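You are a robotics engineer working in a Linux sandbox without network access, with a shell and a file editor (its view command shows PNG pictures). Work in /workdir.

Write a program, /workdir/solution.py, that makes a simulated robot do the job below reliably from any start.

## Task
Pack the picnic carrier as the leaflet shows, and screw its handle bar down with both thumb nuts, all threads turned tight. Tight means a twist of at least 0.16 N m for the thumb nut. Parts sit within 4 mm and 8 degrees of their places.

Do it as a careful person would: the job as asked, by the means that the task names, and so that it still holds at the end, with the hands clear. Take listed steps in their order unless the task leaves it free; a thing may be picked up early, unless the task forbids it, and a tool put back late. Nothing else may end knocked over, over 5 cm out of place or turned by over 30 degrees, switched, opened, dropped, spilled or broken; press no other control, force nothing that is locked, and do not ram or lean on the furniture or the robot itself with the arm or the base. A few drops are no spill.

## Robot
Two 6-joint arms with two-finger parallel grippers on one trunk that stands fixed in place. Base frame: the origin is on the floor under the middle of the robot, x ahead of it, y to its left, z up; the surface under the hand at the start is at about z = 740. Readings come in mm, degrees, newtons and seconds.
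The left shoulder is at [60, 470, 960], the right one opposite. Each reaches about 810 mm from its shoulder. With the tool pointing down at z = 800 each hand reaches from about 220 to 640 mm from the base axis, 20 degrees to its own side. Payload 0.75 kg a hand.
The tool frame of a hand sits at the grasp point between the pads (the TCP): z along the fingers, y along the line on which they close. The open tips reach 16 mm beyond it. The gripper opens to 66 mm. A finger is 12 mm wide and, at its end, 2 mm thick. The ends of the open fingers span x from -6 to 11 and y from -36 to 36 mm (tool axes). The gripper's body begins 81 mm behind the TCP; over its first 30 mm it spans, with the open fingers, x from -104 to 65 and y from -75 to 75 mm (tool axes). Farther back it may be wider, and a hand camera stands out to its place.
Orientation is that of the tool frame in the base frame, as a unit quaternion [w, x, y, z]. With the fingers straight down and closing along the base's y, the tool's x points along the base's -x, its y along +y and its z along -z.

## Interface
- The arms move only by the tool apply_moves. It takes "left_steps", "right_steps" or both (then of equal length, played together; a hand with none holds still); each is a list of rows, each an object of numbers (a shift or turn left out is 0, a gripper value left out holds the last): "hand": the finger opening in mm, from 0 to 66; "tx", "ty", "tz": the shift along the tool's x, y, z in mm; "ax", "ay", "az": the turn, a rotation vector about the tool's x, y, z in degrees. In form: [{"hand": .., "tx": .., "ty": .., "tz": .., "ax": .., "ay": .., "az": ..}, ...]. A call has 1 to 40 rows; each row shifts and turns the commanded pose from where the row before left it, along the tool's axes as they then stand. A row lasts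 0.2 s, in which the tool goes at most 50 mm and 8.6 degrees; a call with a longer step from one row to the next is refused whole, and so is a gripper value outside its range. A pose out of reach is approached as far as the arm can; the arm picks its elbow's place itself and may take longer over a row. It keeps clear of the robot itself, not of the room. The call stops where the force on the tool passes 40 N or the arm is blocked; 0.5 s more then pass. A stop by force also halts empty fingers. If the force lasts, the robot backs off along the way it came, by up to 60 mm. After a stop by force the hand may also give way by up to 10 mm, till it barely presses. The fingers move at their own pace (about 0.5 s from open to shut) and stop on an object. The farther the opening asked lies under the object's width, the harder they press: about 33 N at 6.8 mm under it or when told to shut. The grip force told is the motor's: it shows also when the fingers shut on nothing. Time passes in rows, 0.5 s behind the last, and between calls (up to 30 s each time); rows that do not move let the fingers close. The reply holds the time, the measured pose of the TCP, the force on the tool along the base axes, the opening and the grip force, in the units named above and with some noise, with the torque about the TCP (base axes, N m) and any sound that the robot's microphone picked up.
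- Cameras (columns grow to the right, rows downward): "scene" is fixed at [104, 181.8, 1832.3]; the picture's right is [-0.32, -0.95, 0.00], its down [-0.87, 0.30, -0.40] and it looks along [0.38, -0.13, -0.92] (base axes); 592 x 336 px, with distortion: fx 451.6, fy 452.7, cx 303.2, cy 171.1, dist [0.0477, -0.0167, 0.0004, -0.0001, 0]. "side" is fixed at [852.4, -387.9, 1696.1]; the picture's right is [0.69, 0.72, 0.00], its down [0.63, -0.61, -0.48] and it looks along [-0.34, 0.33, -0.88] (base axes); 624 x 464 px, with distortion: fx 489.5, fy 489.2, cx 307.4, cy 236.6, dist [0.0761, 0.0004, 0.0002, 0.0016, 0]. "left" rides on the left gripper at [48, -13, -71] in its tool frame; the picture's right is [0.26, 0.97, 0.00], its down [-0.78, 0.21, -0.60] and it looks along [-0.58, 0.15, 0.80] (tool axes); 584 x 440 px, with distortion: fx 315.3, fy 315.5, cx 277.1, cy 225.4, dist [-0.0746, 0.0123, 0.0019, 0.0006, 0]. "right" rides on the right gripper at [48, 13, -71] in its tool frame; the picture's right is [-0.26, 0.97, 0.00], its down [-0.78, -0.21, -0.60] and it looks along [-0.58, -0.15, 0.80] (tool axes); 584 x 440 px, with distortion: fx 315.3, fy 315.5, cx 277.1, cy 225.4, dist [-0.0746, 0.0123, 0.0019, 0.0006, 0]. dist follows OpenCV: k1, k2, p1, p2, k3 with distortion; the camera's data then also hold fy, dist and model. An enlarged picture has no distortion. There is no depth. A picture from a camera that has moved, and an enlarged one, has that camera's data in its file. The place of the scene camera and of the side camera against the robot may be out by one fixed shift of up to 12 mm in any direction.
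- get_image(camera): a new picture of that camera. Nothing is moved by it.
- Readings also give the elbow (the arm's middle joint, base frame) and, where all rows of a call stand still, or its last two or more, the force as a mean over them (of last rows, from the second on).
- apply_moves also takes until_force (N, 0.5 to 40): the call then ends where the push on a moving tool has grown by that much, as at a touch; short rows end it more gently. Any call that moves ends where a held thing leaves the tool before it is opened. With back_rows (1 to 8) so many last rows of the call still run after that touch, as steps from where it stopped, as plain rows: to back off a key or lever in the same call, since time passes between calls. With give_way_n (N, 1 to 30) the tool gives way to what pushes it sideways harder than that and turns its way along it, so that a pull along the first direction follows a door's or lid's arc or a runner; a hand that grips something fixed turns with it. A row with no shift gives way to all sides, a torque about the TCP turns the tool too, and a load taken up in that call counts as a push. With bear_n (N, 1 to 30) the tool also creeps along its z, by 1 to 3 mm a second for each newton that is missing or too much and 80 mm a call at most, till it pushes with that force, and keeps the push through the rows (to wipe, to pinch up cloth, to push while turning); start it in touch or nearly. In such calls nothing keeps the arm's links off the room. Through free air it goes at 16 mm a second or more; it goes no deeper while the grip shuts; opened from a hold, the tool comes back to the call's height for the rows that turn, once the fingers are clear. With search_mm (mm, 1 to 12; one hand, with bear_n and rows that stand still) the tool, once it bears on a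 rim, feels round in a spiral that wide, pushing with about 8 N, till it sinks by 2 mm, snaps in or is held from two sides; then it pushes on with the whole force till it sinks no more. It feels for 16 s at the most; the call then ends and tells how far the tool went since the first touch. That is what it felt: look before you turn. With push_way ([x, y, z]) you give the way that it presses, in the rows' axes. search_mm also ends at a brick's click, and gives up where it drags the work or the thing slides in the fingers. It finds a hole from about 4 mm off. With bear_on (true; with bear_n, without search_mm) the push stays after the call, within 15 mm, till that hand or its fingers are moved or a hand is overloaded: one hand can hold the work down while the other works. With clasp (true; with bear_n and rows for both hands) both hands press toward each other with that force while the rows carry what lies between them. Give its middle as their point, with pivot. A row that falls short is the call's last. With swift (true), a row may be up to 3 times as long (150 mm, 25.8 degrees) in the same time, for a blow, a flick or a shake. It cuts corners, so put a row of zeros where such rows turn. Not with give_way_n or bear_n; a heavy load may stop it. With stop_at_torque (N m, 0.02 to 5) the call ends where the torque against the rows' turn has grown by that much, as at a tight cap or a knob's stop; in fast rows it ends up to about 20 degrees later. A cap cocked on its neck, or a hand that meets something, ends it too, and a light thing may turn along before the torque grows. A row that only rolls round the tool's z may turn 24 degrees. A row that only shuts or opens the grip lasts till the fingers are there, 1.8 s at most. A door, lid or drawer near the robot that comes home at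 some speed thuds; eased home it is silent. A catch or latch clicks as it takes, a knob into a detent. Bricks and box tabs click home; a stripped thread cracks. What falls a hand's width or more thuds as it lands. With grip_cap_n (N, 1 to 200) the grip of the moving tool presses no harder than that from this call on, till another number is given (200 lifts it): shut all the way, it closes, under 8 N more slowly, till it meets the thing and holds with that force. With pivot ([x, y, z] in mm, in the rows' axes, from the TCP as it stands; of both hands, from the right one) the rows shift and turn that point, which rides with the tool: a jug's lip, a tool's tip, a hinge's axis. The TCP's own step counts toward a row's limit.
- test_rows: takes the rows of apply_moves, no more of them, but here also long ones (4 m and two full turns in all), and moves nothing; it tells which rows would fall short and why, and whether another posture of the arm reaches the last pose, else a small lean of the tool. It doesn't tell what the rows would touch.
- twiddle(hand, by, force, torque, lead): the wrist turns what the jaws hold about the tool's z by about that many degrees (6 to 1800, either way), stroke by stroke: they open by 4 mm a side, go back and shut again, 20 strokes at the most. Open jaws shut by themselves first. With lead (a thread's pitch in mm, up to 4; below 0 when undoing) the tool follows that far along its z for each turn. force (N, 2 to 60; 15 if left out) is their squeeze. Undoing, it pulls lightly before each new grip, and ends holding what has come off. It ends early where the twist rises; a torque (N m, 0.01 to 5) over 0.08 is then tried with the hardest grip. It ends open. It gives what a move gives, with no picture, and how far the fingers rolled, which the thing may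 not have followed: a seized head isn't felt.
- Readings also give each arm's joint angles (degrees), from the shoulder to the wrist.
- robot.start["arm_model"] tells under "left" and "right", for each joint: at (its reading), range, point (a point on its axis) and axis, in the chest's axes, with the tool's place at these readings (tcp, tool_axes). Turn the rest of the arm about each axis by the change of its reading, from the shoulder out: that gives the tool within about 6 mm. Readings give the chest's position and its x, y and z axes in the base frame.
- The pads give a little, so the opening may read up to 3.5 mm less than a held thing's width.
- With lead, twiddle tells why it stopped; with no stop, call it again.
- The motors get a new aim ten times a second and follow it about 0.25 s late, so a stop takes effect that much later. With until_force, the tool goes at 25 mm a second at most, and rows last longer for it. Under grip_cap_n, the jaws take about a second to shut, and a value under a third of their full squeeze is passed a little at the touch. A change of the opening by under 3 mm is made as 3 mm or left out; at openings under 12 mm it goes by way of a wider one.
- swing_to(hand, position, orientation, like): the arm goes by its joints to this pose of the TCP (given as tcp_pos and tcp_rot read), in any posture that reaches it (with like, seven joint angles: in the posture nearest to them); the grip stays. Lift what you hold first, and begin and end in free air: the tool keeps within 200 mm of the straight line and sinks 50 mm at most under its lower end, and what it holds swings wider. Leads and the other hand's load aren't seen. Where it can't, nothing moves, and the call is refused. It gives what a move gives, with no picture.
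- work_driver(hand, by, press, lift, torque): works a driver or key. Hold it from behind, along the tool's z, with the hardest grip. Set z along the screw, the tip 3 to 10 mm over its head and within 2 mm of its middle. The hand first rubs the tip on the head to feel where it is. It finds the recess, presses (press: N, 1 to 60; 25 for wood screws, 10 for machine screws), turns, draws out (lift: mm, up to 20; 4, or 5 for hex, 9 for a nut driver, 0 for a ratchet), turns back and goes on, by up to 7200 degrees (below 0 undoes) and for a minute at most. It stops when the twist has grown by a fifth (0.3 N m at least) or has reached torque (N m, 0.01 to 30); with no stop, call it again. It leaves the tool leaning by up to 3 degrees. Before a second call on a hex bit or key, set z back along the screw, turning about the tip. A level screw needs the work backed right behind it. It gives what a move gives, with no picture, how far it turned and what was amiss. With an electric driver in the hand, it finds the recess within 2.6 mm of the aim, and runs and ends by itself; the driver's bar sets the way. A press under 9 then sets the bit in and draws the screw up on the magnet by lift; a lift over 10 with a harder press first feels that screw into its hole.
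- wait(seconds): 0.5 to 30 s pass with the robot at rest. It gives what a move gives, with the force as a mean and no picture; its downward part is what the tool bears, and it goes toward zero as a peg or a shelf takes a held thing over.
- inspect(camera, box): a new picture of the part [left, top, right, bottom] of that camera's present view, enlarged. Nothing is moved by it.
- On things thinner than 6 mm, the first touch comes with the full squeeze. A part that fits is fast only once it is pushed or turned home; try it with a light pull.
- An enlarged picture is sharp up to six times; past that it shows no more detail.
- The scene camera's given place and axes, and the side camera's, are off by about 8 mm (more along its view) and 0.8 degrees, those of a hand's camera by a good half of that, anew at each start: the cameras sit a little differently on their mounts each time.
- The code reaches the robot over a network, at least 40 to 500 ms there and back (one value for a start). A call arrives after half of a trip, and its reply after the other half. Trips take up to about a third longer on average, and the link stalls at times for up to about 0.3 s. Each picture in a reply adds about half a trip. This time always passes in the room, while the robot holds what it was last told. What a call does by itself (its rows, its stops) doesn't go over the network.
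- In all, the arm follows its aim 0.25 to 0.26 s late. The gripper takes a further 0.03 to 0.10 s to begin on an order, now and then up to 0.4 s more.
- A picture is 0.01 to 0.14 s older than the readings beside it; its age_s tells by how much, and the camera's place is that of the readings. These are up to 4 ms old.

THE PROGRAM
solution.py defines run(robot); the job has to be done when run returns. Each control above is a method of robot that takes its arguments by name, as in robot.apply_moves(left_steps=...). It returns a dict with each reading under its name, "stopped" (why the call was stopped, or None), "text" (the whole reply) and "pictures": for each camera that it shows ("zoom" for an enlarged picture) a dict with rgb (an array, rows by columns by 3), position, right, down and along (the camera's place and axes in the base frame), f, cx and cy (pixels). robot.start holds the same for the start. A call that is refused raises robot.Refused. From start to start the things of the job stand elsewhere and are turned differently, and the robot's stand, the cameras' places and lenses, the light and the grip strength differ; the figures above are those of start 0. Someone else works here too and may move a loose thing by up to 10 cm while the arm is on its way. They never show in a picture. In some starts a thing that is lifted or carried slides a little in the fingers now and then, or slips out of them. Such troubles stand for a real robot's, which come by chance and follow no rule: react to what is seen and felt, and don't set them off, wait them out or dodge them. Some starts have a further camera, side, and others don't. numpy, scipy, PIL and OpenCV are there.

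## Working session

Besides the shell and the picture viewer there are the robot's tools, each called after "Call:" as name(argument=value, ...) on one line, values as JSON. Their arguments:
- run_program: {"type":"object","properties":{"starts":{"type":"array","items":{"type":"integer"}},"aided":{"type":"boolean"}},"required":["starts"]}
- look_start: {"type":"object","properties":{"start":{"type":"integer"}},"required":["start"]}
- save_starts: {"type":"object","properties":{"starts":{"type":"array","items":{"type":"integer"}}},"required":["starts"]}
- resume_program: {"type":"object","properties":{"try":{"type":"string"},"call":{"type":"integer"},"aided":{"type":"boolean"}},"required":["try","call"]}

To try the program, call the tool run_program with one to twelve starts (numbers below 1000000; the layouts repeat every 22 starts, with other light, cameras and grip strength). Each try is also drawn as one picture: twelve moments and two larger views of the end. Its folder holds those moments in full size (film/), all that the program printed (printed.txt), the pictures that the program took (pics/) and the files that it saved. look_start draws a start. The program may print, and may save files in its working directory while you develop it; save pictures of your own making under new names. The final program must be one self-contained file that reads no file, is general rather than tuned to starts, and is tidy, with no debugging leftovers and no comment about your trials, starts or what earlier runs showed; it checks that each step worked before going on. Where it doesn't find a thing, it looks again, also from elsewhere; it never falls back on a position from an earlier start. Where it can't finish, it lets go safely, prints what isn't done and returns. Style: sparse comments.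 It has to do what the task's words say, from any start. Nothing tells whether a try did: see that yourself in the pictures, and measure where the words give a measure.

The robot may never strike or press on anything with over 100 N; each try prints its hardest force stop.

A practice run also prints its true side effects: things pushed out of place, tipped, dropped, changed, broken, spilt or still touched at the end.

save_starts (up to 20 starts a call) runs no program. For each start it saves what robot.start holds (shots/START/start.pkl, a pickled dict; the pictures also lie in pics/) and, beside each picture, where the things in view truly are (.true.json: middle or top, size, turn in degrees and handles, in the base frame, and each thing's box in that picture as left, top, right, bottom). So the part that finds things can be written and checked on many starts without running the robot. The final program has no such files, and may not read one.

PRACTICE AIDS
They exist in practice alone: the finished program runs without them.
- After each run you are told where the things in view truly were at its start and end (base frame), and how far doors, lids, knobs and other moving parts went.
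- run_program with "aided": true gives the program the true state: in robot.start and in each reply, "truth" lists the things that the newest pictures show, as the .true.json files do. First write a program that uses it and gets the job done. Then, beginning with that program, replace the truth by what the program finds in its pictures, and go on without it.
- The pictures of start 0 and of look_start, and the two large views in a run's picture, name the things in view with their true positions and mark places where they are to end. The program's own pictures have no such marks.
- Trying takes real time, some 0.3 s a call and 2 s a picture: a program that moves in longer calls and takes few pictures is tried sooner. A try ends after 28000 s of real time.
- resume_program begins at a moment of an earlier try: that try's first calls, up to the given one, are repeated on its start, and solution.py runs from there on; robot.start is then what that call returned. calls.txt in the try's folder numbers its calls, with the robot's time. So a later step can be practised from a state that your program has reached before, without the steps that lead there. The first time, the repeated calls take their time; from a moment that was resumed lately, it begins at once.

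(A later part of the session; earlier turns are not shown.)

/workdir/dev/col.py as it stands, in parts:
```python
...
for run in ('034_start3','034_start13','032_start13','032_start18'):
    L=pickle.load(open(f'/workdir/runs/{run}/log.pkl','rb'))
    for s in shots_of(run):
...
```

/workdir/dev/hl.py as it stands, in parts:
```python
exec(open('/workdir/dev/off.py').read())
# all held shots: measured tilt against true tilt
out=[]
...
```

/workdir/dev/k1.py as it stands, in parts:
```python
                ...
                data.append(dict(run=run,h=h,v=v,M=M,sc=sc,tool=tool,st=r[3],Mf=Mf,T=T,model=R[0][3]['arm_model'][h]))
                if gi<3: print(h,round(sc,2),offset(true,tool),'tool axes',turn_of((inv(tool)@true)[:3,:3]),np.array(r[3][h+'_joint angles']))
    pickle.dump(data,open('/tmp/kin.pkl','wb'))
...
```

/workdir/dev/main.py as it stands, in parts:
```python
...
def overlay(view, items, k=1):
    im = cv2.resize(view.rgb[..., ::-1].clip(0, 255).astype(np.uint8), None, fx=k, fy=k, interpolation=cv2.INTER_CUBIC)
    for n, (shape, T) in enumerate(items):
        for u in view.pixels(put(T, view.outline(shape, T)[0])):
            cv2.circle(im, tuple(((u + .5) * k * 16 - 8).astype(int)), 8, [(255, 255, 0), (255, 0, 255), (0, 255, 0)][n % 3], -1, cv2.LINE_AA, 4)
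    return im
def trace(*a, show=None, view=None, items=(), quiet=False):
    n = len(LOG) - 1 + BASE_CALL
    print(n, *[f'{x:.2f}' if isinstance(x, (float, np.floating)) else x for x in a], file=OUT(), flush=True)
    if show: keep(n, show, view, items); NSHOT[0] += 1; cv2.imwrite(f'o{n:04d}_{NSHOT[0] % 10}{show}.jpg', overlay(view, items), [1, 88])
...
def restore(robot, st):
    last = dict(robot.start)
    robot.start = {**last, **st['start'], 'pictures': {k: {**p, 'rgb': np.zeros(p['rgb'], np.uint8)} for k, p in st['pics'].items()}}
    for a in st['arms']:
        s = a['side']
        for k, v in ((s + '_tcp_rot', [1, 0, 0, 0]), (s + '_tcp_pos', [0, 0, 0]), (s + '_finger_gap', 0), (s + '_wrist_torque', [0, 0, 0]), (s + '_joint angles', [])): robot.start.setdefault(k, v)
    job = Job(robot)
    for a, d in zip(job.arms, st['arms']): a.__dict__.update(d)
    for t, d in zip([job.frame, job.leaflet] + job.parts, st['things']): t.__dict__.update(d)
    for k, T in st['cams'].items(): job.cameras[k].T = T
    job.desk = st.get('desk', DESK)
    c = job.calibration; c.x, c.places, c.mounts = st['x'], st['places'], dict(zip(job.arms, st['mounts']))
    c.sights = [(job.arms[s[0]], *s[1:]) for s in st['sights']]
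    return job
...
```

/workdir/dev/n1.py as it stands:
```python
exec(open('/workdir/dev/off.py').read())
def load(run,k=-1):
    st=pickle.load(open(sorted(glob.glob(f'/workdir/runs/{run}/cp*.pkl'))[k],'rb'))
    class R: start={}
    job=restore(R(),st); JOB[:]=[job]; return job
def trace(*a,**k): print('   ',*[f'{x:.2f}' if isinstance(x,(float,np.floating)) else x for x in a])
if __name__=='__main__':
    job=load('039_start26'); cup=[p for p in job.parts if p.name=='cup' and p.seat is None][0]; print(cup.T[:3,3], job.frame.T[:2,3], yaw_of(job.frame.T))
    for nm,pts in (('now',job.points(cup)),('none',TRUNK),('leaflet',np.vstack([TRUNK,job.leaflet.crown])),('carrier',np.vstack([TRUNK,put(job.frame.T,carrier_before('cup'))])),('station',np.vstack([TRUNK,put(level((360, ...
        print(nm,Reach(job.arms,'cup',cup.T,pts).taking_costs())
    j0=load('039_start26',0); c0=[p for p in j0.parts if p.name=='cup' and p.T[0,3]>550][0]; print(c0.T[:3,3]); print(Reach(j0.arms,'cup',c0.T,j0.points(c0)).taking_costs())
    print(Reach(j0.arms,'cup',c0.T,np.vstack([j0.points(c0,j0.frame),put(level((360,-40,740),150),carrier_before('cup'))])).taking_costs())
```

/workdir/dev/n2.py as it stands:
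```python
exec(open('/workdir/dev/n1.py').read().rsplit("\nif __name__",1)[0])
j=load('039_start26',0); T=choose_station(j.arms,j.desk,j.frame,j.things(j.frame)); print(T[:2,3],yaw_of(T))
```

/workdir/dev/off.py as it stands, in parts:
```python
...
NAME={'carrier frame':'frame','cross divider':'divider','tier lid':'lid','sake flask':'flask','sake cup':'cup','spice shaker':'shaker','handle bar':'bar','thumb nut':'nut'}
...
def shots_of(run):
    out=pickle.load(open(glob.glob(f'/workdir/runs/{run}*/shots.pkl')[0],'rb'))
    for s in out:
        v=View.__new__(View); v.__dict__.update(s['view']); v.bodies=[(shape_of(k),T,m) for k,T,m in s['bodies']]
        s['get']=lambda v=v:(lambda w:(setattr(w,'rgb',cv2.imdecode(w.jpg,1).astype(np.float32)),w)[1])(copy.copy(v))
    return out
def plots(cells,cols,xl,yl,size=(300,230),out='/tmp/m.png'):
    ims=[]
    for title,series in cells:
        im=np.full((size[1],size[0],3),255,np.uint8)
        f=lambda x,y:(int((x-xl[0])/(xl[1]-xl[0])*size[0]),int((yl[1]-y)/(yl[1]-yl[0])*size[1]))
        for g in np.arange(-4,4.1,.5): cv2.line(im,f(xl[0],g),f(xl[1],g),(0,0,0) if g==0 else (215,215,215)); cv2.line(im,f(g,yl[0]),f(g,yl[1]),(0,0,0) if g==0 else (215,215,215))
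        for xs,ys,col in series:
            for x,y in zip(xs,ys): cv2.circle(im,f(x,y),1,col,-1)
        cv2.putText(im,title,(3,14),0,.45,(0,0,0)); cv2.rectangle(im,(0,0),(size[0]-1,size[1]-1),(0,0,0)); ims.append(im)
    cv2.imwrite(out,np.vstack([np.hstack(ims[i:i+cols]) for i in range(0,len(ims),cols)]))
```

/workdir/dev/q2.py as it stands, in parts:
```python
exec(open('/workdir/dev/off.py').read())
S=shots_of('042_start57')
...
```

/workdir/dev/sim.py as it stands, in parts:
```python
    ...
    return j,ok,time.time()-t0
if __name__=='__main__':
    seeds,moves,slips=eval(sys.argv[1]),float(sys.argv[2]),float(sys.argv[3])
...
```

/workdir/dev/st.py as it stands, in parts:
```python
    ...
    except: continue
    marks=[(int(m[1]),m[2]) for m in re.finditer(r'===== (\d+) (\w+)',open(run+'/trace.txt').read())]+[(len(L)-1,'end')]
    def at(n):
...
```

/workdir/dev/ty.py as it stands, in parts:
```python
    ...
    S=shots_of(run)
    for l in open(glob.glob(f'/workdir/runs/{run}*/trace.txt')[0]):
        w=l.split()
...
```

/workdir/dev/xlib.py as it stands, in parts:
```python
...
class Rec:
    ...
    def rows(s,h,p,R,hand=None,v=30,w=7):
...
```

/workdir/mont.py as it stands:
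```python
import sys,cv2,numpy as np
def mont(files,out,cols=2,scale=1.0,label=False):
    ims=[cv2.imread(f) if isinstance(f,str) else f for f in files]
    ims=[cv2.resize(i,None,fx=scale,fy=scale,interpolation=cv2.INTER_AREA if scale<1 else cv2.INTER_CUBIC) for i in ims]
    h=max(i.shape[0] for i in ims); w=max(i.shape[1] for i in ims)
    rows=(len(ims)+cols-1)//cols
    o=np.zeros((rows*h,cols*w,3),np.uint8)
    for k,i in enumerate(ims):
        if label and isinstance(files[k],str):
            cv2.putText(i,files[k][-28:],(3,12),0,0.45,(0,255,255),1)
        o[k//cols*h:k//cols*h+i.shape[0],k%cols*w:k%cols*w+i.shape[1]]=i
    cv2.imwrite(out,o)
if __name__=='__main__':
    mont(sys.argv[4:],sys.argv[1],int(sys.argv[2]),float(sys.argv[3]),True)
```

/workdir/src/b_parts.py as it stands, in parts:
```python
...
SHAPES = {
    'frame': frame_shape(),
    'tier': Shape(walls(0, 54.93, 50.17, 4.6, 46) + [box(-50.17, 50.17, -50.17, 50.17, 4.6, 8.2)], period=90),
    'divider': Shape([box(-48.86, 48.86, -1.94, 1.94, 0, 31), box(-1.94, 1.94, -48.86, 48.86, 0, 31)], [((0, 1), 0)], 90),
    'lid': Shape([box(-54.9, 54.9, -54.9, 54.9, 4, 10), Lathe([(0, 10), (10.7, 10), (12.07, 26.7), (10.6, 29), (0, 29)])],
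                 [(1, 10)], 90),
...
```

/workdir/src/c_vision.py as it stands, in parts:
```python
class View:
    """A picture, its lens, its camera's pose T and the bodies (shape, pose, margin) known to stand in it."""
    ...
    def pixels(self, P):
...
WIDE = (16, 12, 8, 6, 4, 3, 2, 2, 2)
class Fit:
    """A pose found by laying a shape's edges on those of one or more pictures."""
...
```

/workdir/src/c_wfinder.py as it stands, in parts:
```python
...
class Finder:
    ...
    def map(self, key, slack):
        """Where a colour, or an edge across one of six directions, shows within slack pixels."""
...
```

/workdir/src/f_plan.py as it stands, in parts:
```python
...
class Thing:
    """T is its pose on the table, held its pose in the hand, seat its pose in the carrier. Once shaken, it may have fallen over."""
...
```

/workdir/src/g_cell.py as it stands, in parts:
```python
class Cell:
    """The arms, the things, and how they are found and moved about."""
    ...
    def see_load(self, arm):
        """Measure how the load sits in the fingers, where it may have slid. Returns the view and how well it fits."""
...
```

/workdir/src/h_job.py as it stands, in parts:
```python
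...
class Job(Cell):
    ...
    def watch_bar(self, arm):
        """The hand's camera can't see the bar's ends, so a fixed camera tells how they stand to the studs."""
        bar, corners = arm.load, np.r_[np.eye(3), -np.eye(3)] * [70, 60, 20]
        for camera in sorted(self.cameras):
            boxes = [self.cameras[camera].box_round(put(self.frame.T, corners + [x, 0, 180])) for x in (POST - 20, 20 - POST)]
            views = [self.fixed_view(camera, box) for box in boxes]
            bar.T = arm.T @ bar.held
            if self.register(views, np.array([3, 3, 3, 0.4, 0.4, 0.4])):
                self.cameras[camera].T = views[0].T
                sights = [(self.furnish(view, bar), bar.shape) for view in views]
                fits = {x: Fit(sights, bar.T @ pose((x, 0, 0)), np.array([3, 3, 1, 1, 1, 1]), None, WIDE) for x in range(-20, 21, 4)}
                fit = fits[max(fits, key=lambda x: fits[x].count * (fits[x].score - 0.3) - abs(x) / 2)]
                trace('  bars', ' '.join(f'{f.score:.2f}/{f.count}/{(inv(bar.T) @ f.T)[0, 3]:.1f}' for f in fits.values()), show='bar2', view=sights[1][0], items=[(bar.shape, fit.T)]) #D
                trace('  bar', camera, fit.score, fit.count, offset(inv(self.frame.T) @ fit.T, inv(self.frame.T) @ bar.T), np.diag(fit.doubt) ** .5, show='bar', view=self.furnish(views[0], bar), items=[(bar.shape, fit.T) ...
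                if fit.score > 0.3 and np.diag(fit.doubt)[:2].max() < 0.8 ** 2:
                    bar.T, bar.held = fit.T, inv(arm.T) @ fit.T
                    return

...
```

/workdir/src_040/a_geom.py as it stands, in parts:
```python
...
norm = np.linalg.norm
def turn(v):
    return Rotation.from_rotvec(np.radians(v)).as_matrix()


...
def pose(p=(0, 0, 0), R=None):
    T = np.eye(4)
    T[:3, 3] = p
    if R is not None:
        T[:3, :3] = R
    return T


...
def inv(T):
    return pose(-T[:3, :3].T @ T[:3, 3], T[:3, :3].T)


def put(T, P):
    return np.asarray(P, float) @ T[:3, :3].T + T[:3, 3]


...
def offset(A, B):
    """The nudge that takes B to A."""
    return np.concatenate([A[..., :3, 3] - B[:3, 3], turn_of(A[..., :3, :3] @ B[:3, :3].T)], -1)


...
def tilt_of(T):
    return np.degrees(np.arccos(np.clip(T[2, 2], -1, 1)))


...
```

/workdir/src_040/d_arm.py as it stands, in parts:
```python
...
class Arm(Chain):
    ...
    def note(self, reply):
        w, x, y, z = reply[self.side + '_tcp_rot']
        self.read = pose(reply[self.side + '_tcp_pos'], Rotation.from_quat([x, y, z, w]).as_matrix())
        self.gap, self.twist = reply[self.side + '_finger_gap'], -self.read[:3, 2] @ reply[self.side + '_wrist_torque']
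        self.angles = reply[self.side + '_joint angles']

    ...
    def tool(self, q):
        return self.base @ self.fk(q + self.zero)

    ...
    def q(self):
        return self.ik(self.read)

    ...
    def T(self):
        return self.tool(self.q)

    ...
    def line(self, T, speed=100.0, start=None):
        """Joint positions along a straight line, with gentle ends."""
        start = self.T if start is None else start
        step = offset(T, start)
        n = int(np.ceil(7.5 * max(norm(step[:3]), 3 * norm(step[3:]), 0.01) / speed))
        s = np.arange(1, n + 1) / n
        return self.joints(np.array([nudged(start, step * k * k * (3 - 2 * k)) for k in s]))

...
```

```bash
cd /workdir && cat > dev/q4.py <<'E'
exec(open('/workdir/dev/off.py').read())
import re
def scan(run,pics=None):
    txt=open(glob.glob(f'/workdir/runs/{run}*/trace.txt')[0]).read()
    grips={int(m[1]):m[2] for m in re.finditer(r'(\d+)   grip (\[.*?\])',txt)}
    marks=[(int(m[1]),m[2]) for m in re.finditer(r'===== (\d+) (\w+)',txt)]+[(9999,'end')]
    S=shots_of(run); ims=[]
    for (a,t),(b,_) in zip(marks,marks[1:]):
        if t!='tighten': continue
        print(run,'tighten',a)
        for s in S:
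            if s['show']=='carrier' and a<s['n']<b:
                v=s['get'](); F=s['items'][0][1]
                nut=min((F@t[2] for t in s['things'] if t[0]=='nut' and t[2] is not None),key=lambda T:norm(T[:3,3]-v.tool[:3,3]))
                v.bodies=v.bodies[:1]
                f=Fit([(v,SHAPES['nut'])],nut,np.array([3,3,.7,.3,.3,.1]),None,WIDE)
                g=min((k for k in grips if k>s['n']),default=None)
                print(s['n'],f'{f.score:.2f}',f.count,'nut-est',(f.T-nut)[:3,3].round(1),'tool axes',(v.tool[:3,:3].T@(f.T-nut)[:3,3]).round(1),'sd',np.diag(f.doubt)[:3]**.5,'grip',grips.get(g),'in tool',put(inv(v.tool),f.T[:3,3]).round(1))
                ims.append(overlay(v,[(SHAPES['nut'],nut),(SHAPES['nut'],f.T)]))
    return ims
if __name__=='__main__':
    ims=[scan(r) for r in sys.argv[1:]]
    cv2.imwrite('/tmp/m.png',np.vstack([np.hstack([i[k] for k in (1,-3)]) for i in ims]))
E
timeout 300 python3 dev/q4.py 042_start59 041_start48
```

```text
042_start59 tighten 558
561 0.48 128 nut-est [ 0.1  0.  -0.1] tool axes [ 0.1 -0.   0.1] sd [0.31 0.19 0.6 ] grip [-0.46 -0.21  3.21] in tool [-0.2 -0.8 46.6]
571 0.37 148 nut-est [-0.6 -0.3 -0.1] tool axes [-0.6  0.   0.1] sd [0.31 0.21 0.63] grip [ 0.24 -0.16 -0.66] in tool [ 0.5  0.7 30. ]
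579 0.37 150 nut-est [-0.6 -0.2 -0.1] tool axes [-0.6 -0.   0.1] sd [0.33 0.21 0.61] grip [0.18 0.2  1.1 ] in tool [-1.   0.4 27.5]
589 0.37 148 nut-est [-0.6 -0.1 -0.1] tool axes [-0.6 -0.2  0.1] sd [0.31 0.24 0.63] grip [-0.   -0.01 -0.31] in tool [-1.3  2.6 29.6]
597 0.45 150 nut-est [-0.7 -0.1 -0.2] tool axes [-0.7 -0.1  0.2] sd [0.3  0.18 0.53] grip [-0.5   0.03 -1.28] in tool [-1.1  0.9 27.3]
605 0.38 157 nut-est [-0.5  0.  -0.2] tool axes [-0.5 -0.2  0.2] sd [0.3  0.21 0.56] grip [-0.25  0.25 -0.28] in tool [ 1.7  0.6 24.1]
613 0.40 152 nut-est [-0.6 -0.6 -0.1] tool axes [-0.7  0.4  0.1] sd [0.34 0.19 0.55] grip [-0.37 -0.23 -1.18] in tool [-0.8 -0.9 25.2]
622 0.47 134 nut-est [-0.6 -0.3 -0.1] tool axes [-0.   0.7  0.1] sd [0.21 0.29 0.62] grip [-0.6  -0.15 -0.38] in tool [ 1.   1.3 43.3]
042_start59 tighten 663
666 0.56 131 nut-est [-0.1  0.1 -0.1] tool axes [-0.1  0.1  0.1] sd [0.19 0.33 0.58] grip [ 0.08 -1.56  0.59] in tool [-0.8  1.1 43. ]
676 0.58 145 nut-est [-0.6 -0.3 -0.1] tool axes [0.3 0.6 0.1] sd [0.18 0.32 0.51] grip [-0.1  -2.17  1.12] in tool [-2.4  4.2 28.9]
686 0.58 146 nut-est [-0.7 -0.4 -0.1] tool axes [0.3 0.7 0.1] sd [0.18 0.32 0.52] grip [-0.09  0.05  1.53] in tool [-3.1  2.  28.1]
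696 0.55 147 nut-est [-0.7 -0.1 -0.1] tool axes [0.1 0.7 0.1] sd [0.18 0.3  0.51] grip [ 0.67 -1.51  1.6 ] in tool [ 0.1  0.6 28.1]
706 0.54 146 nut-est [-0.7  0.1 -0.1] tool axes [-0.1  0.7  0.1] sd [0.18 0.32 0.53] grip [ 0.24 -1.67  0.86] in tool [-2.   3.7 28.5]
716 0.57 145 nut-est [-0.6 -0.5 -0.1] tool axes [0.5 0.6 0.1] sd [0.19 0.31 0.52] grip [ 0.74 -2.49  1.67] in tool [-2.3  3.5 28.9]
726 0.51 145 nut-est [-0.2  0.1 -0.1] tool axes [-0.1  0.2  0.1] sd [0.2  0.32 0.55] grip [ 0.52 -1.77  1.65] in tool [-1.7  5.  29. ]
737 0.52 126 nut-est [-0.1 -0.1 -0.1] tool axes [ 0.2 -0.   0.1] sd [0.32 0.23 0.6 ] grip [-0.77 -0.1  -0.05] in tool [-0.9 -1.  46.7]
041_start48 tighten 493
496 0.45 144 nut-est [-0.1  0.1 -0.1] tool axes [-0.1  0.1  0.1] sd [0.16 0.28 0.56] grip [ 0.03 -0.41  0.07] in tool [ 0.7 -0.  42.9]
505 0.38 165 nut-est [ 0.4  1.4 -0.1] tool axes [-1.4 -0.2  0.1] sd [0.18 0.28 0.55] grip [-0.01  0.09 -0.73] in tool [-0.4  3.3 26.7]
513 0.39 163 nut-est [ 0.4  1.3 -0.1] tool axes [-1.4 -0.3  0.1] sd [0.17 0.3  0.56] grip [ 0.07  0.54 -1.53] in tool [-2.   0.3 27. ]
522 0.36 167 nut-est [ 0.4  1.4 -0. ] tool axes [-1.5 -0.2  0. ] sd [0.18 0.3  0.57] grip [ 0.03  1.87 -1.35] in tool [-0.1  0.9 24.4]
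532 0.42 165 nut-est [ 0.4  1.6 -0.2] tool axes [-1.6 -0.2  0.2] sd [0.16 0.27 0.52] grip [-0.17 -0.49  0.27] in tool [-0.2  0.8 26.4]
540 0.41 162 nut-est [ 0.4  1.7 -0.2] tool axes [-1.7 -0.2  0.2] sd [0.17 0.29 0.54] grip [-0.06  0.12 -0.66] in tool [-2.4  2.6 27.9]
548 0.39 165 nut-est [ 0.3  1.6 -0.2] tool axes [-1.6 -0.1  0.2] sd [0.17 0.29 0.54] grip [-0.24 -0.23 -1.2 ] in tool [-0.2  1.1 26.3]
558 0.40 144 nut-est [ 0.6  0.3 -0.1] tool axes [-0.6  0.3  0.1] sd [0.25 0.21 0.57] grip [-0.44  0.67 -0.19] in tool [ 5.7  7.  43.8]
041_start48 tighten 612
615 0.55 127 nut-est [-0.  -0.1 -0. ] tool axes [-0.   0.1  0. ] sd [0.33 0.2  0.59] grip [-0.47  0.29  0.63] in tool [ 1.  -1.2 43.4]
622 0.55 144 nut-est [0.2 0.4 0.1] tool axes [ 0.2 -0.4 -0.1] sd [0.33 0.17 0.52] grip [1.37 0.42 1.14] in tool [ 0.  -0.  27.6]
631 0.55 144 nut-est [0.  0.4 0.1] tool axes [ 0.1 -0.4 -0.1] sd [0.33 0.16 0.53] grip [-0.61  0.45 -0.83] in tool [-0.6 -0.1 27.4]
639 0.57 145 nut-est [0.2 0.4 0.1] tool axes [ 0.2 -0.4 -0.1] sd [0.32 0.17 0.53] grip [0.58 0.06 0.49] in tool [-0.2  0.2 27.2]
647 0.57 146 nut-est [0.1 0.4 0.1] tool axes [ 0.1 -0.4 -0.1] sd [0.33 0.17 0.52] grip [ 0.13 -0.34  0.15] in tool [-0.9  0.2 26. ]
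657 0.58 146 nut-est [0.1 0.4 0.2] tool axes [ 0.1 -0.4 -0.2] sd [0.32 0.16 0.53] grip [ 0.   -0.1   0.71] in tool [-0.8  1.2 26.2]
665 0.56 146 nut-est [0.1 0.4 0.1] tool axes [ 0.1 -0.4 -0.1] sd [0.35 0.17 0.55] grip [-0.4   0.39 -1.34] in tool [-0.8 -1.6 26.3]
674 0.51 127 nut-est [-0.   0.2  0. ] tool axes [-0.2 -0.  -0. ] sd [0.19 0.33 0.6 ] grip [ 0.06  0.42 -0.3 ] in tool [ 2.5  2.2 44.4]
```

View /tmp/m.png

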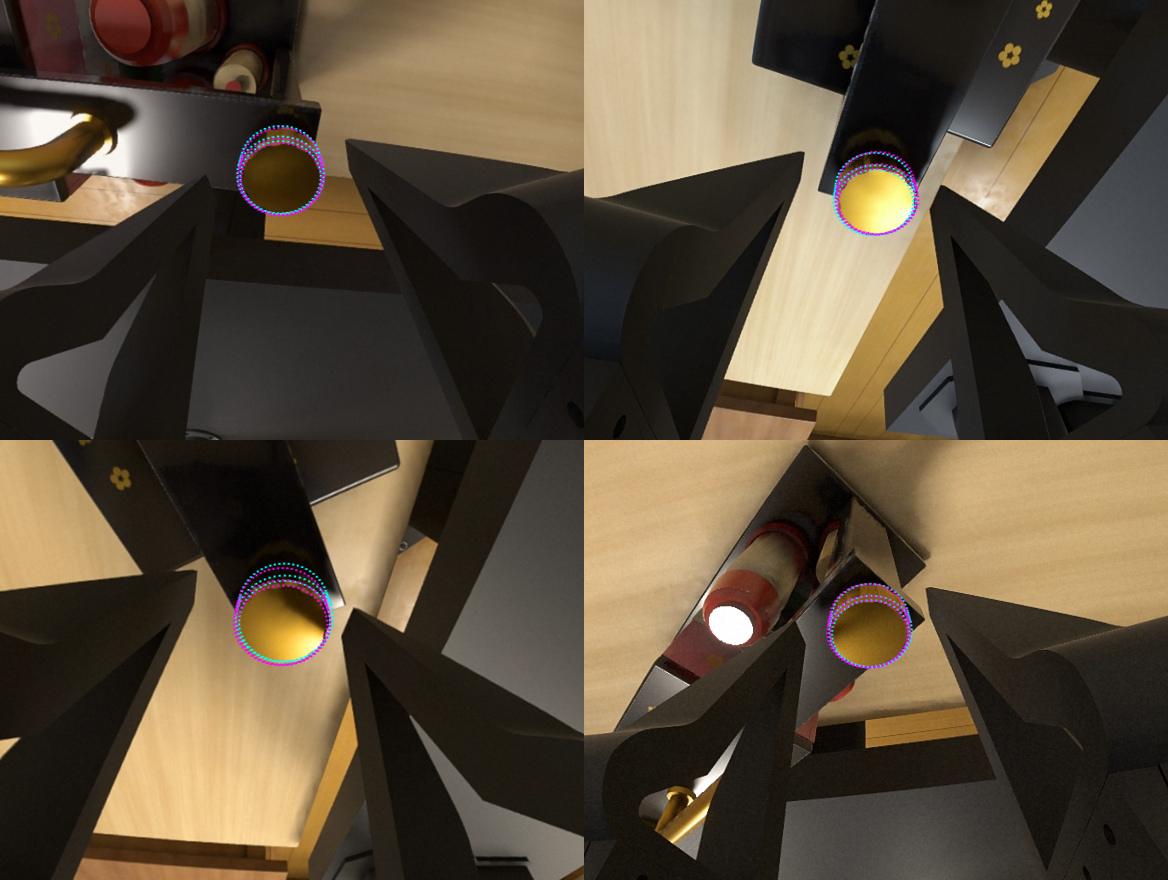

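```bash
cd /workdir && cat > dev/q5.py <<'E'
exec(open('/workdir/dev/n1.py').read().split("if __name__")[0])
run,a,b,k=sys.argv[1],int(sys.argv[2]),int(sys.argv[3]),int(sys.argv[4])
job=load(run); arm=job.arms[k]; L=pickle.load(open(f'/workdir/runs/{run}/log.pkl','rb')); last=None
for n in range(a,b):
    nm,kw,r=L[n]
    if arm.side+'_tcp_pos' not in r: print(n,nm); continue
    arm.note(r); rows=kw.get(arm.side+'_steps',[]); fr=[x for x in r.get('truth') or [] if 'frame' in x['name'] or 'lid' in x['name']]
    print(n,nm[:5],len(rows),np.round(np.sum([[x.get(a,0) for a in ('tx','ty','tz','az')] for x in rows],0),1),'pad',put(arm.T,(0.5,0,10)).round(1),'tilt',round(tilt_of(arm.T@pose(R=turn(Y*180))),1),'q',arm.q.round(1),arm.gap,[(tuple(map(int,x['centre'])),x['tilt']) for x in fr])
E
timeout 100 python3 dev/q5.py 042_start59 676 707 0
```

```text
676 get_image
677 apply 2 [-5.   3.9 20.7 -0.2] pad [342.7 160.1 938.3] tilt 0.3 q [ -48.    25.3   82.1    0.6   70.7 -145.4] 43.8 [((341, 42, 836), 0), ((343, 89, 895), 0)]
678 apply 1 [  0.7   0.  -10.    0.7] pad [341.9 160.5 937.8] tilt 0.0 q [ -47.9   25.4   82.1    0.4   70.9 -145.3] 43.8 [((341, 42, 836), 0), ((343, 89, 895), 0)]
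679 apply 1 [ 2.9  3.3 -0.   0.6] pad [342.4 159.4 938.3] tilt 0.4 q [ -48.    25.3   82.2    0.5   70.5 -144.9] 43.8 [((341, 42, 836), 0), ((343, 89, 895), 0)]
680 apply 1 [-0.4  0.5 -0.  -0.8] pad [341.9 159.1 938.2] tilt 0.4 q [ -48.    25.3   82.2    0.4   70.5 -145. ] 43.8 [((341, 42, 836), 0), ((343, 89, 895), 0)]
681 apply 2 [0. 0. 0. 0.] pad [340.5 158.8 938.3] tilt 0.3 q [ -48.1   25.3   82.2    0.2   70.7 -145. ] 25.2 [((342, 42, 836), 0), ((345, 89, 895), 0)]
682 apply 1 [ 1.4  0.7 10.9  0.1] pad [340.6 158.9 938.2] tilt 0.3 q [ -48.1   25.3   82.2    0.2   70.7 -145.1] 25.2 [((342, 42, 836), 0), ((345, 89, 895), 0)]
683 apply 20 [  0.   0.   0. 290.] pad [342.  160.2 937.2] tilt 0.2 q [-48.   25.3  82.3   0.4  70.5 144.1] 25.2 [((342, 42, 836), 0), ((345, 89, 895), 0)]
684 apply 4 [  4.    1.  -20.4  -0.2] pad [342.  158.5 942.3] tilt 0.1 q [-48.1  25.5  81.1   0.3  71.8 144.3] 44.2 [((342, 42, 836), 0), ((345, 89, 895), 0)]
685 apply 13 [   0.    0.    0. -290.] pad [342.4 157.3 945.4] tilt 0.5 q [ -48.2   25.1   81.     0.5   71.7 -145.3] 44.2 [((342, 42, 836), 0), ((345, 89, 895), 0)]
686 get_image
687 apply 2 [-7.2 -0.4 19.7  0.2] pad [341.7 159.5 938. ] tilt 0.3 q [ -48.1   25.3   82.2    0.5   70.6 -145.4] 44.2 [((342, 42, 836), 0), ((345, 89, 895), 0)]
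688 apply 1 [-0.5  0.1 -0.  -0. ] pad [341.7 159.6 937.8] tilt 0.3 q [ -48.1   25.3   82.3    0.5   70.5 -145.3] 44.2 [((342, 42, 836), 0), ((345, 89, 895), 0)]
689 apply 1 [-0.3 -0.1 -0.  -0.1] pad [341.6 159.8 937.6] tilt 0.2 q [ -48.    25.3   82.3    0.3   70.6 -145.2] 44.2 [((342, 42, 836), 0), ((345, 89, 895), 0)]
690 apply 1 [  0.1  -0.7 -10.    0. ] pad [342.2 161.1 938.3] tilt 0.2 q [ -47.9   25.2   82.3    0.5   70.7 -145.1] 44.2 [((342, 42, 836), 0), ((345, 89, 895), 0)]
691 apply 2 [0. 0. 0. 0.] pad [340.9 161.  938.5] tilt 0.2 q [ -47.9   25.2   82.3    0.2   70.9 -144.8] 26.0 [((342, 42, 836), 0), ((346, 89, 895), 0)]
692 apply 1 [-0.1  0.7 10.7  0.1] pad [341.  161.  938.2] tilt 0.2 q [ -47.9   25.1   82.4    0.2   70.7 -144.8] 26.0 [((342, 42, 836), 0), ((346, 89, 895), 0)]
693 apply 20 [  0.   0.   0. 290.] pad [341.  161.  937.3] tilt 0.4 q [-47.8  25.3  82.4  -0.   70.8 144.8] 26.0 [((342, 42, 836), 0), ((346, 89, 895), 0)]
694 apply 4 [  2.9   2.7 -20.3  -0.5] pad [342.  160.5 941.6] tilt 0.5 q [-47.8  25.3  81.4  -0.   71.8 144.9] 44.0 [((342, 42, 836), 0), ((346, 89, 895), 0)]
695 apply 13 [   0.    0.    0. -290.] pad [341.7 160.5 944.7] tilt 0.5 q [ -47.7   25.1   81.2   -0.1   72.2 -144.1] 44.0 [((342, 42, 836), 0), ((346, 89, 895), 0)]
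696 get_image
697 apply 2 [-1.6  4.6 20.7  0.2] pad [343.6 160.  937.1] tilt 0.3 q [ -47.6   25.6   81.9    0.1   70.7 -144.9] 44.0 [((342, 42, 836), 0), ((346, 89, 895), 0)]
698 apply 1 [  1.   -0.3 -10.3   0.1] pad [342.7 159.7 937.1] tilt 0.2 q [ -47.8   25.6   82.     0.2   70.7 -145.1] 44.0 [((342, 42, 836), 0), ((346, 89, 895), 0)]
699 apply 1 [ 0.2 -0.3 -0.   0.8] pad [342.3 159.4 937.2] tilt 0.1 q [ -47.9   25.6   82.     0.3   70.8 -145.2] 44.0 [((342, 42, 836), 0), ((346, 89, 895), 0)]
700 apply 1 [-2.4 -3.9  0.  -0.6] pad [343.9 160.5 937.1] tilt 0.5 q [ -47.9   25.5   82.1    0.8   70.5 -145. ] 44.0 [((342, 42, 836), 0), ((346, 89, 895), 0)]
701 apply 2 [0. 0. 0. 0.] pad [342.5 159.6 937.6] tilt 0.4 q [ -48.    25.3   82.3    0.5   70.4 -144.9] 25.5 [((343, 42, 836), 0), ((347, 89, 895), 0)]
702 apply 1 [ 1.2  0.4 10.4  0.2] pad [342.7 159.6 937.5] tilt 0.4 q [ -48.    25.4   82.2    0.5   70.4 -144.8] 25.5 [((343, 42, 836), 0), ((347, 89, 895), 0)]
703 apply 20 [  0.   0.   0. 290.] pad [344.3 160.7 936.6] tilt 0.4 q [-47.8  25.4  82.3   0.5  70.2 144.6] 25.5 [((343, 42, 836), 0), ((347, 89, 895), 0)]
704 apply 4 [  4.5   1.3 -20.6  -0.8] pad [345.6 159.8 942.4] tilt 0.6 q [-47.8  25.3  81.4   0.6  71.1 144.9] 44.5 [((343, 42, 836), 0), ((347, 89, 895), 0)]
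705 apply 13 [   0.    0.    0. -290.] pad [346.2 159.  944.6] tilt 1.0 q [ -47.8   25.1   81.2    0.7   71.1 -144.7] 44.5 [((343, 42, 836), 0), ((347, 89, 895), 0)]
706 get_image
```

```bash
cd /workdir && grep "=====" runs/041_start49/trace.txt | tail -4; grep "=====" runs/042_start58/trace.txt | tail -4;  grep "=====" runs/042_start54/trace.txt | tail -4; cat > dev/q6.py <<'E'
import pickle,sys,glob,re,numpy as np,collections
# which kind of call in the tighten phase moves the lid or the frame
tot=collections.defaultdict(lambda:[0,0,0,0])
for run in sorted(sum((glob.glob(f'/workdir/runs/{r}*') for r in sys.argv[1:]),[])):
    try: L=pickle.load(open(run+'/log.pkl','rb'))
    except: continue
    marks=[(int(m[1]),m[2]) for m in re.finditer(r'===== (\d+) (\w+)',open(run+'/trace.txt').read())]+[(len(L)-1,'end')]
    for (a,t),(b,_) in zip(marks,marks[1:]):
        if t!='tighten': continue
        last={}; prev=''; line=[]
        for n in range(a,b):
            nm,kw,r=L[n]; rows=kw.get('left_steps') or kw.get('right_steps') or []
            az=sum(x.get('az',0) for x in rows); hand=rows and rows[0].get('hand')
            kind='close' if hand==0 else 'stroke' if 'stop_at_torque' in kw else 'open' if hand else 'back' if az<-200 else 'press' if prev=='close' else 'twist' if rows and set(rows[0])=={'az'} else 'other'
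            prev=kind; tot[kind][0]+=1
            for x in r.get('truth') or []:
                if x['name'] in('tier lid','carrier frame'):
                    c=np.array(x['centre']); i=1+(x['name']!='tier lid')
                    if x['name'] in last: d=c-last[x['name']]; tot[kind][i]+=np.linalg.norm(d); 
                    if i==1 and x['name'] in last and d.any(): line.append(f'{n}{kind}{d.astype(int)}')
                    last[x['name']]=c; tot[kind][3]+=x['tilt']>0
        if run[-11:] in('041_start49','042_start58','042_start54'): print(run[-11:],' '.join(line))
print(dict(tot))
E
python3 dev/q6.py 041 042
```

```text
===== 445 nut real 735
===== 469 tighten real 770
===== 550 nut real 871
===== 572 tighten real 898
===== 719 nut real 1046
===== 742 tighten real 1082
===== 820 nut real 1177
===== 841 tighten real 1207
===== 744 nut real 989
===== 769 tighten real 1021
===== 844 nut real 1123
===== 875 tighten real 1160
041_start49 474close[1 0 0] 481close[0 1 0] 489close[1 0 0] 498stroke[1 0 0] 532close[ 1 -1  0]
041_start49 587close[ 0 -1  0] 627stroke[1 0 0] 642close[-1  0  0]
042_start54 791close[-1  0  0] 798close[-1  0  0] 805close[1 0 0] 824close[-1  0  0]
042_start54 891close[ 0 -1  0] 921close[1 0 0]
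042_start58 749close[ 0 -1  0] 751stroke[0 1 0] 756close[-1 -1  0] 763close[-1  0  0] 793close[-1  0  0] 812close[ 0 -1  0]
042_start58 890close[ 0 -1  0] 907close[1 0 0]
{'other': [1405, np.float64(0.0), np.float64(0.0), 0], 'open': [422, np.float64(4.0), np.float64(1.0), 0], 'close': [337, np.float64(68.24264068711928), np.float64(31.82842712474619), 0], 'press': [337, np.float64(4.0), np.float64(0.0), 0], 'stroke': [295, np.float64(40.52030324341136), np.float64(41.27275906673247), 0], 'back': [253, np.float64(0.0), np.float64(0.0), 0], 'twist': [490, np.float64(5.0), np.float64(3.0), 0]}
```

```bash
cd /workdir && cat > dev/q7.py <<'E'
# replay see_load on recorded views
exec(open('/workdir/dev/off.py').read())
import types
def trace(*a,**k): pass
def cases(runs,kinds):
    for run in sorted(sum((glob.glob(f'/workdir/runs/{r}*') for r in runs),[])):
        if not os.path.exists(run+'/shots.pkl'): continue
        L=pickle.load(open(run+'/log.pkl','rb'))
        for s in shots_of(run[-11:].strip('/')):
            if s['show']=='held' and s['items'][0][0] in kinds:
                v=s['get'](); kind,T=s['items'][0]
                t=min((t for t in s['things'] if t[0].split()[-1]==kind and t[3] is not None),key=lambda t:norm(put(v.tool,t[3][:3,3])-T[:3,3])+norm(t[1][:3,3]-T[:3,3]))
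                tr=[x for k in (s['n']-1,s['n']) for x in L[k][2].get('truth') or [] if NAME.get(x['name'],x['name'])==t[0]]
                th=Thing(t[0]); th.held=t[3]
                tr=min(tr,key=lambda x:norm(put(T,Z*th.height/2)-x['centre']),default=None)
                th.grip=types.SimpleNamespace(pad=np.array([3,0,13. if kind=='shaker' and v.gap<12 else 10]),G=inv(t[3]))
                yield run[-11:],s['n'],v,th,T,tr
def replay(v,th):
    job=types.SimpleNamespace(furnish=lambda view,*b:view); arm=types.SimpleNamespace(look=lambda:v,load=th,gap=v.gap)
    held=th.held; _,score=Cell.see_load(job,arm); T=th.T; th.held=held; return T,score
if __name__=='__main__':
    old=View.outline
    def thin(self,shape,T,spacing=4.0):
        P,D,rim=old(self,shape,T,spacing)
        k=np.unique(self.pixels(put(T,P))//(0.6*spacing),axis=0,return_index=True)[1]
        return P[k],D[k],rim[k]
    n=0; E=[]
    for run,k,v,th,T,tr in cases(sys.argv[2:],sys.argv[1].split(',')):
        if not tr: continue
        res=[]
        for f in (old,thin):
            View.outline=f; U,sc=replay(v,th); res.append((sc,norm(put(U,Z*th.height/2)-tr['centre']),abs(tilt_of(U)-tr['tilt']),U))
        E.append([r[:3] for r in res]); d=offset(res[0][3],res[1][3])
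        if max(res[0][1],res[1][1])>5 or max(res[0][2],res[1][2])>3 or norm(d[:3])>1.5: print(run,k,th.name,'true tilt',tr['tilt'],np.array(E[-1]).round(2).tolist(),flush=True)
    print(len(E),np.mean(E,0),np.median(E,0))
E
(timeout 550 python3 dev/q7.py shaker 037 038 039 040 041 042 > /tmp/a.txt 2>&1 & timeout 550 python3 dev/q7.py tier,lid,divider,flask,cup,nut,bar 041 042 > /tmp/b.txt 2>&1; wait); cat /tmp/a.txt; echo; cat /tmp/b.txt | head -70
```

```text
037_start12 121 shaker true tilt 0 [[0.52, 11.09, 0.32], [0.5, 11.09, 0.31]]
037_start19 326 shaker true tilt 1 [[0.58, 5.91, 0.49], [0.59, 5.91, 0.49]]
037_start19 329 shaker true tilt 1 [[0.68, 5.74, 0.64], [0.68, 5.74, 0.65]]
037_start19 336 shaker true tilt 1 [[0.6, 6.1, 0.38], [0.59, 6.09, 0.36]]
039_start26 378 shaker true tilt 3 [[0.54, 6.18, 0.04], [0.53, 6.19, 0.05]]
039_start26 381 shaker true tilt 0 [[0.56, 6.01, 0.44], [0.57, 6.01, 0.46]]
039_start26 387 shaker true tilt 1 [[0.47, 6.82, 0.89], [0.46, 6.82, 0.9]]
039_start31 177 shaker true tilt 90 [[0.45, 10.39, 0.72], [0.42, 10.38, 0.71]]
039_start32 358 shaker true tilt 1 [[0.53, 8.03, 0.04], [0.53, 8.03, 0.04]]
039_start32 380 shaker true tilt 0 [[0.54, 5.26, 0.61], [0.54, 5.26, 0.61]]
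039_start32 383 shaker true tilt 1 [[0.72, 5.64, 0.52], [0.72, 5.64, 0.52]]
039_start32 389 shaker true tilt 0 [[0.71, 5.95, 0.48], [0.71, 5.95, 0.47]]
040_start26 528 shaker true tilt 3 [[0.54, 6.86, 0.04], [0.53, 6.86, 0.05]]
040_start26 531 shaker true tilt 0 [[0.5, 6.92, 0.08], [0.5, 6.92, 0.06]]
040_start26 537 shaker true tilt 1 [[0.49, 5.49, 0.82], [0.49, 5.49, 0.83]]
040_start34 145 shaker true tilt 90 [[0.46, 5.25, 0.5], [0.46, 5.25, 0.51]]
040_start34 258 shaker true tilt 0 [[0.38, 6.53, 0.89], [0.37, 6.53, 0.9]]
040_start34 277 shaker true tilt 1 [[0.41, 11.05, 0.34], [0.49, 11.46, 0.25]]
040_start34 615 shaker true tilt 0 [[0.69, 5.14, 0.83], [0.69, 5.14, 0.83]]
040_start34 620 shaker true tilt 0 [[0.68, 6.13, 0.06], [0.67, 6.15, 0.05]]
040_start36 540 shaker true tilt 1 [[0.51, 5.37, 0.25], [0.5, 5.38, 0.23]]
040_start36 543 shaker true tilt 1 [[0.68, 5.4, 0.76], [0.68, 5.4, 0.76]]
041_start41 339 shaker true tilt 0 [[0.58, 6.58, 0.48], [0.58, 6.58, 0.48]]
041_start41 342 shaker true tilt 0 [[0.62, 6.31, 0.27], [0.62, 6.31, 0.27]]
041_start41 348 shaker true tilt 1 [[0.56, 6.59, 0.39], [0.55, 6.59, 0.4]]
041_start45 287 shaker true tilt 12 [[0.39, 16.57, 25.61], [0.24, 7.14, 11.23]]
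041_start45 291 shaker true tilt 38 [[0.5, 22.16, 37.4], [0.27, 22.58, 37.73]]
041_start45 366 shaker true tilt 180 [[0.68, 9.49, 179.49], [0.68, 9.49, 179.5]]
041_start48 319 shaker true tilt 1 [[0.57, 5.08, 0.46], [0.56, 5.08, 0.46]]
041_start48 328 shaker true tilt 1 [[0.71, 5.24, 0.93], [0.71, 5.24, 0.93]]
041_start51 95 shaker true tilt 1 [[0.58, 5.44, 0.59], [0.6, 5.44, 0.58]]
042_start46 428 shaker true tilt 1 [[0.56, 8.29, 0.29], [0.56, 8.29, 0.29]]
042_start46 431 shaker true tilt 0 [[0.62, 7.86, 0.24], [0.61, 7.86, 0.24]]
042_start46 435 shaker true tilt 0 [[0.61, 7.81, 0.19], [0.61, 7.81, 0.19]]
042_start54 86 shaker true tilt 1 [[0.46, 10.17, 0.53], [0.46, 10.16, 0.53]]
042_start54 448 shaker true tilt 3 [[0.37, 27.71, 47.92], [0.26, 3.87, 2.62]]
042_start54 452 shaker true tilt 84 [[0.62, 7.2, 0.46], [0.63, 7.2, 0.48]]
042_start54 456 shaker true tilt 1 [[0.58, 6.78, 0.76], [0.59, 6.79, 0.76]]
042_start54 487 shaker true tilt 1 [[0.36, 5.38, 0.14], [0.35, 5.37, 0.13]]
042_start54 527 shaker true tilt 91 [[0.54, 7.43, 0.94], [0.53, 7.43, 0.93]]
042_start54 547 shaker true tilt 1 [[0.48, 7.42, 0.34], [0.43, 7.42, 0.34]]
042_start54 587 shaker true tilt 0 [[0.71, 5.56, 0.42], [0.71, 5.56, 0.42]]
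042_start56 108 shaker true tilt 1 [[0.5, 11.96, 0.32], [0.49, 11.95, 0.32]]
042_start58 402 shaker true tilt 3 [[0.5, 24.81, 29.13], [0.28, 4.77, 1.59]]
042_start58 406 shaker true tilt 31 [[0.66, 22.63, 30.47], [0.54, 2.87, 0.85]]
042_start58 444 shaker true tilt 86 [[0.41, 5.88, 3.67], [0.42, 5.88, 3.67]]
042_start58 463 shaker true tilt 21 [[0.39, 10.15, 12.79], [0.06, 9.77, 20.35]]
159 [[0.6  4.37 2.68]
 [0.58 3.91 2.  ]] [[0.62 3.44 0.37]
 [0.61 3.41 0.37]]

041_start38 55 flask true tilt 1 [[0.59, 7.95, 0.56], [0.57, 7.95, 0.55]]
041_start38 74 nut true tilt 0 [[0.39, 7.12, 0.18], [0.39, 7.12, 0.2]]
041_start38 111 nut true tilt 1 [[0.52, 6.0, 0.45], [0.52, 6.01, 0.44]]
041_start38 128 nut true tilt 1 [[0.44, 7.64, 0.95], [0.45, 7.63, 0.95]]
041_start38 160 green tier true tilt 2 [[0.51, 5.84, 0.11], [0.51, 5.84, 0.11]]
041_start38 163 green tier true tilt 0 [[0.62, 5.85, 0.39], [0.62, 5.85, 0.39]]
041_start38 169 green tier true tilt 0 [[0.6, 5.73, 1.11], [0.6, 5.73, 1.11]]
041_start38 190 divider true tilt 4 [[0.65, 5.24, 0.1], [0.65, 5.27, 0.26]]
041_start38 219 white tier true tilt 1 [[0.65, 5.46, 0.58], [0.65, 5.45, 0.58]]
041_start38 224 white tier true tilt 0 [[0.68, 5.75, 0.37], [0.68, 5.75, 0.37]]
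041_start38 243 pink tier true tilt 0 [[0.75, 5.2, 0.19], [0.75, 5.2, 0.19]]
041_start38 247 pink tier true tilt 0 [[0.74, 5.32, 0.19], [0.73, 5.32, 0.19]]
041_start38 266 lid true tilt 0 [[0.7, 5.12, 0.3], [0.7, 5.12, 0.3]]
041_start38 270 lid true tilt 0 [[0.69, 5.6, 0.23], [0.69, 5.61, 0.23]]
041_start38 371 flask true tilt 0 [[0.56, 5.31, 0.11], [0.56, 5.32, 0.11]]
041_start38 379 flask true tilt 0 [[0.54, 5.01, 0.12], [0.53, 5.01, 0.12]]
041_start38 418 cup true tilt 0 [[0.56, 5.05, 0.12], [0.56, 5.05, 0.14]]
041_start38 428 cup true tilt 0 [[0.56, 5.04, 0.23], [0.55, 5.04, 0.24]]
041_start38 473 nut true tilt 1 [[0.42, 6.11, 0.54], [0.42, 6.11, 0.54]]
041_start38 475 nut true tilt 1 [[0.44, 6.28, 0.86], [0.43, 6.28, 0.88]]
041_start38 481 nut true tilt 0 [[0.46, 5.93, 0.15], [0.44, 5.95, 0.13]]
041_start39 678 nut true tilt 4 [[0.5, 4.92, 1.72], [0.5, 5.29, 1.85]]
041_start40 57 nut true tilt 0 [[0.45, 7.93, 0.33], [0.46, 7.92, 0.33]]
041_start40 92 cup true tilt 0 [[0.62, 7.11, 0.32], [0.62, 7.11, 0.31]]
041_start40 225 white tier true tilt 1 [[0.65, 5.86, 0.12], [0.65, 5.86, 0.12]]
041_start40 228 white tier true tilt 1 [[0.69, 5.72, 0.8], [0.69, 5.72, 0.8]]
041_start40 233 white tier true tilt 0 [[0.69, 5.71, 0.25], [0.69, 5.71, 0.25]]
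041_start40 236 white tier true tilt 0 [[0.73, 5.56, 0.18], [0.73, 5.56, 0.18]]
041_start40 283 lid true tilt 8 [[0.72, 5.01, 0.4], [0.73, 5.01, 0.38]]
041_start40 495 nut true tilt 0 [[0.53, 5.14, 0.36], [0.52, 5.13, 0.41]]
041_start40 497 nut true tilt 0 [[0.51, 5.23, 0.21], [0.51, 5.23, 0.24]]
041_start41 84 flask true tilt 0 [[0.59, 6.67, 0.36], [0.55, 6.67, 0.35]]
041_start41 103 nut true tilt 0 [[0.48, 9.57, 0.3], [0.49, 9.57, 0.31]]
041_start41 155 green tier true tilt 2 [[0.55, 6.63, 0.39], [0.55, 6.63, 0.39]]
041_start41 168 green tier true tilt 2 [[0.62, 5.09, 0.87], [0.62, 5.09, 0.87]]
041_start41 175 green tier true tilt 2 [[0.67, 5.09, 0.76], [0.67, 5.09, 0.76]]
041_start41 362 flask true tilt 1 [[0.6, 5.31, 0.07], [0.7, 5.26, 0.04]]
041_start41 365 flask true tilt 0 [[0.65, 5.42, 0.42], [0.63, 5.43, 0.42]]
041_start41 373 flask true tilt 0 [[0.66, 5.28, 0.18], [0.62, 5.28, 0.19]]
041_start41 390 flask true tilt 0 [[0.56, 5.49, 0.43], [0.57, 5.49, 0.43]]
041_start41 393 flask true tilt 0 [[0.54, 5.97, 0.01], [0.53, 5.96, 0.02]]
041_start41 399 flask true tilt 0 [[0.52, 5.75, 0.13], [0.52, 5.74, 0.13]]
041_start41 402 flask true tilt 0 [[0.55, 6.06, 0.24], [0.55, 6.06, 0.23]]
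041_start41 409 flask true tilt 0 [[0.52, 5.65, 0.24], [0.52, 5.62, 0.2]]
041_start41 424 cup true tilt 0 [[0.46, 5.78, 0.2], [0.47, 5.78, 0.19]]
041_start41 427 cup true tilt 0 [[0.46, 5.34, 0.16], [0.46, 5.34, 0.16]]
041_start41 431 cup true tilt 0 [[0.49, 6.27, 0.15], [0.49, 6.26, 0.15]]
041_start41 450 cup true tilt 0 [[0.52, 6.03, 0.16], [0.51, 6.04, 0.17]]
041_start41 453 cup true tilt 0 [[0.55, 5.89, 0.2], [0.55, 5.89, 0.21]]
041_start41 460 cup true tilt 1 [[0.51, 5.66, 0.56], [0.5, 5.66, 0.54]]
041_start41 478 bar true tilt 1 [[0.59, 5.01, 0.01], [0.57, 5.01, 0.05]]
041_start41 600 nut true tilt 1 [[0.42, 6.56, 0.56], [0.42, 6.56, 0.55]]
041_start41 602 nut true tilt 1 [[0.41, 7.07, 0.52], [0.42, 7.08, 0.51]]
041_start41 605 nut true tilt 0 [[0.47, 7.31, 0.44], [0.47, 7.3, 0.47]]
041_start44 59 divider true tilt 0 [[0.68, 6.09, 0.17], [0.69, 6.08, 0.15]]
041_start44 77 nut true tilt 0 [[0.54, 6.53, 0.75], [0.53, 6.12, 5.5]]
041_start44 202 divider true tilt 1 [[0.6, 5.27, 0.21], [0.6, 5.27, 0.22]]
041_start44 205 divider true tilt 0 [[0.54, 5.14, 0.53], [0.54, 5.14, 0.53]]
041_start44 226 white tier true tilt 4 [[0.59, 6.04, 0.05], [0.57, 6.0, 0.05]]
041_start44 229 white tier true tilt 1 [[0.62, 5.4, 0.75], [0.6, 5.39, 0.73]]
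041_start44 235 white tier true tilt 0 [[0.59, 5.11, 0.35], [0.61, 5.07, 0.16]]
041_start44 238 white tier true tilt 0 [[0.61, 5.95, 0.07], [0.61, 5.95, 0.07]]
041_start44 242 white tier true tilt 0 [[0.62, 5.37, 0.42], [0.62, 5.37, 0.42]]
041_start44 245 white tier true tilt 1 [[0.59, 5.2, 0.48], [0.59, 5.2, 0.48]]
041_start44 250 white tier true tilt 0 [[0.6, 6.25, 0.39], [0.6, 6.25, 0.39]]
041_start44 253 white tier true tilt 1 [[0.6, 5.65, 0.81], [0.6, 5.65, 0.81]]
041_start44 259 white tier true tilt 1 [[0.62, 6.02, 0.17], [0.62, 6.02, 0.17]]
041_start44 262 white tier true tilt 1 [[0.6, 5.73, 0.8], [0.61, 5.73, 0.8]]
041_start44 270 white tier true tilt 0 [[0.59, 5.87, 0.17], [0.59, 5.87, 0.17]]
041_start44 273 white tier true tilt 1 [[0.6, 6.55, 0.25], [0.6, 6.55, 0.25]]
```

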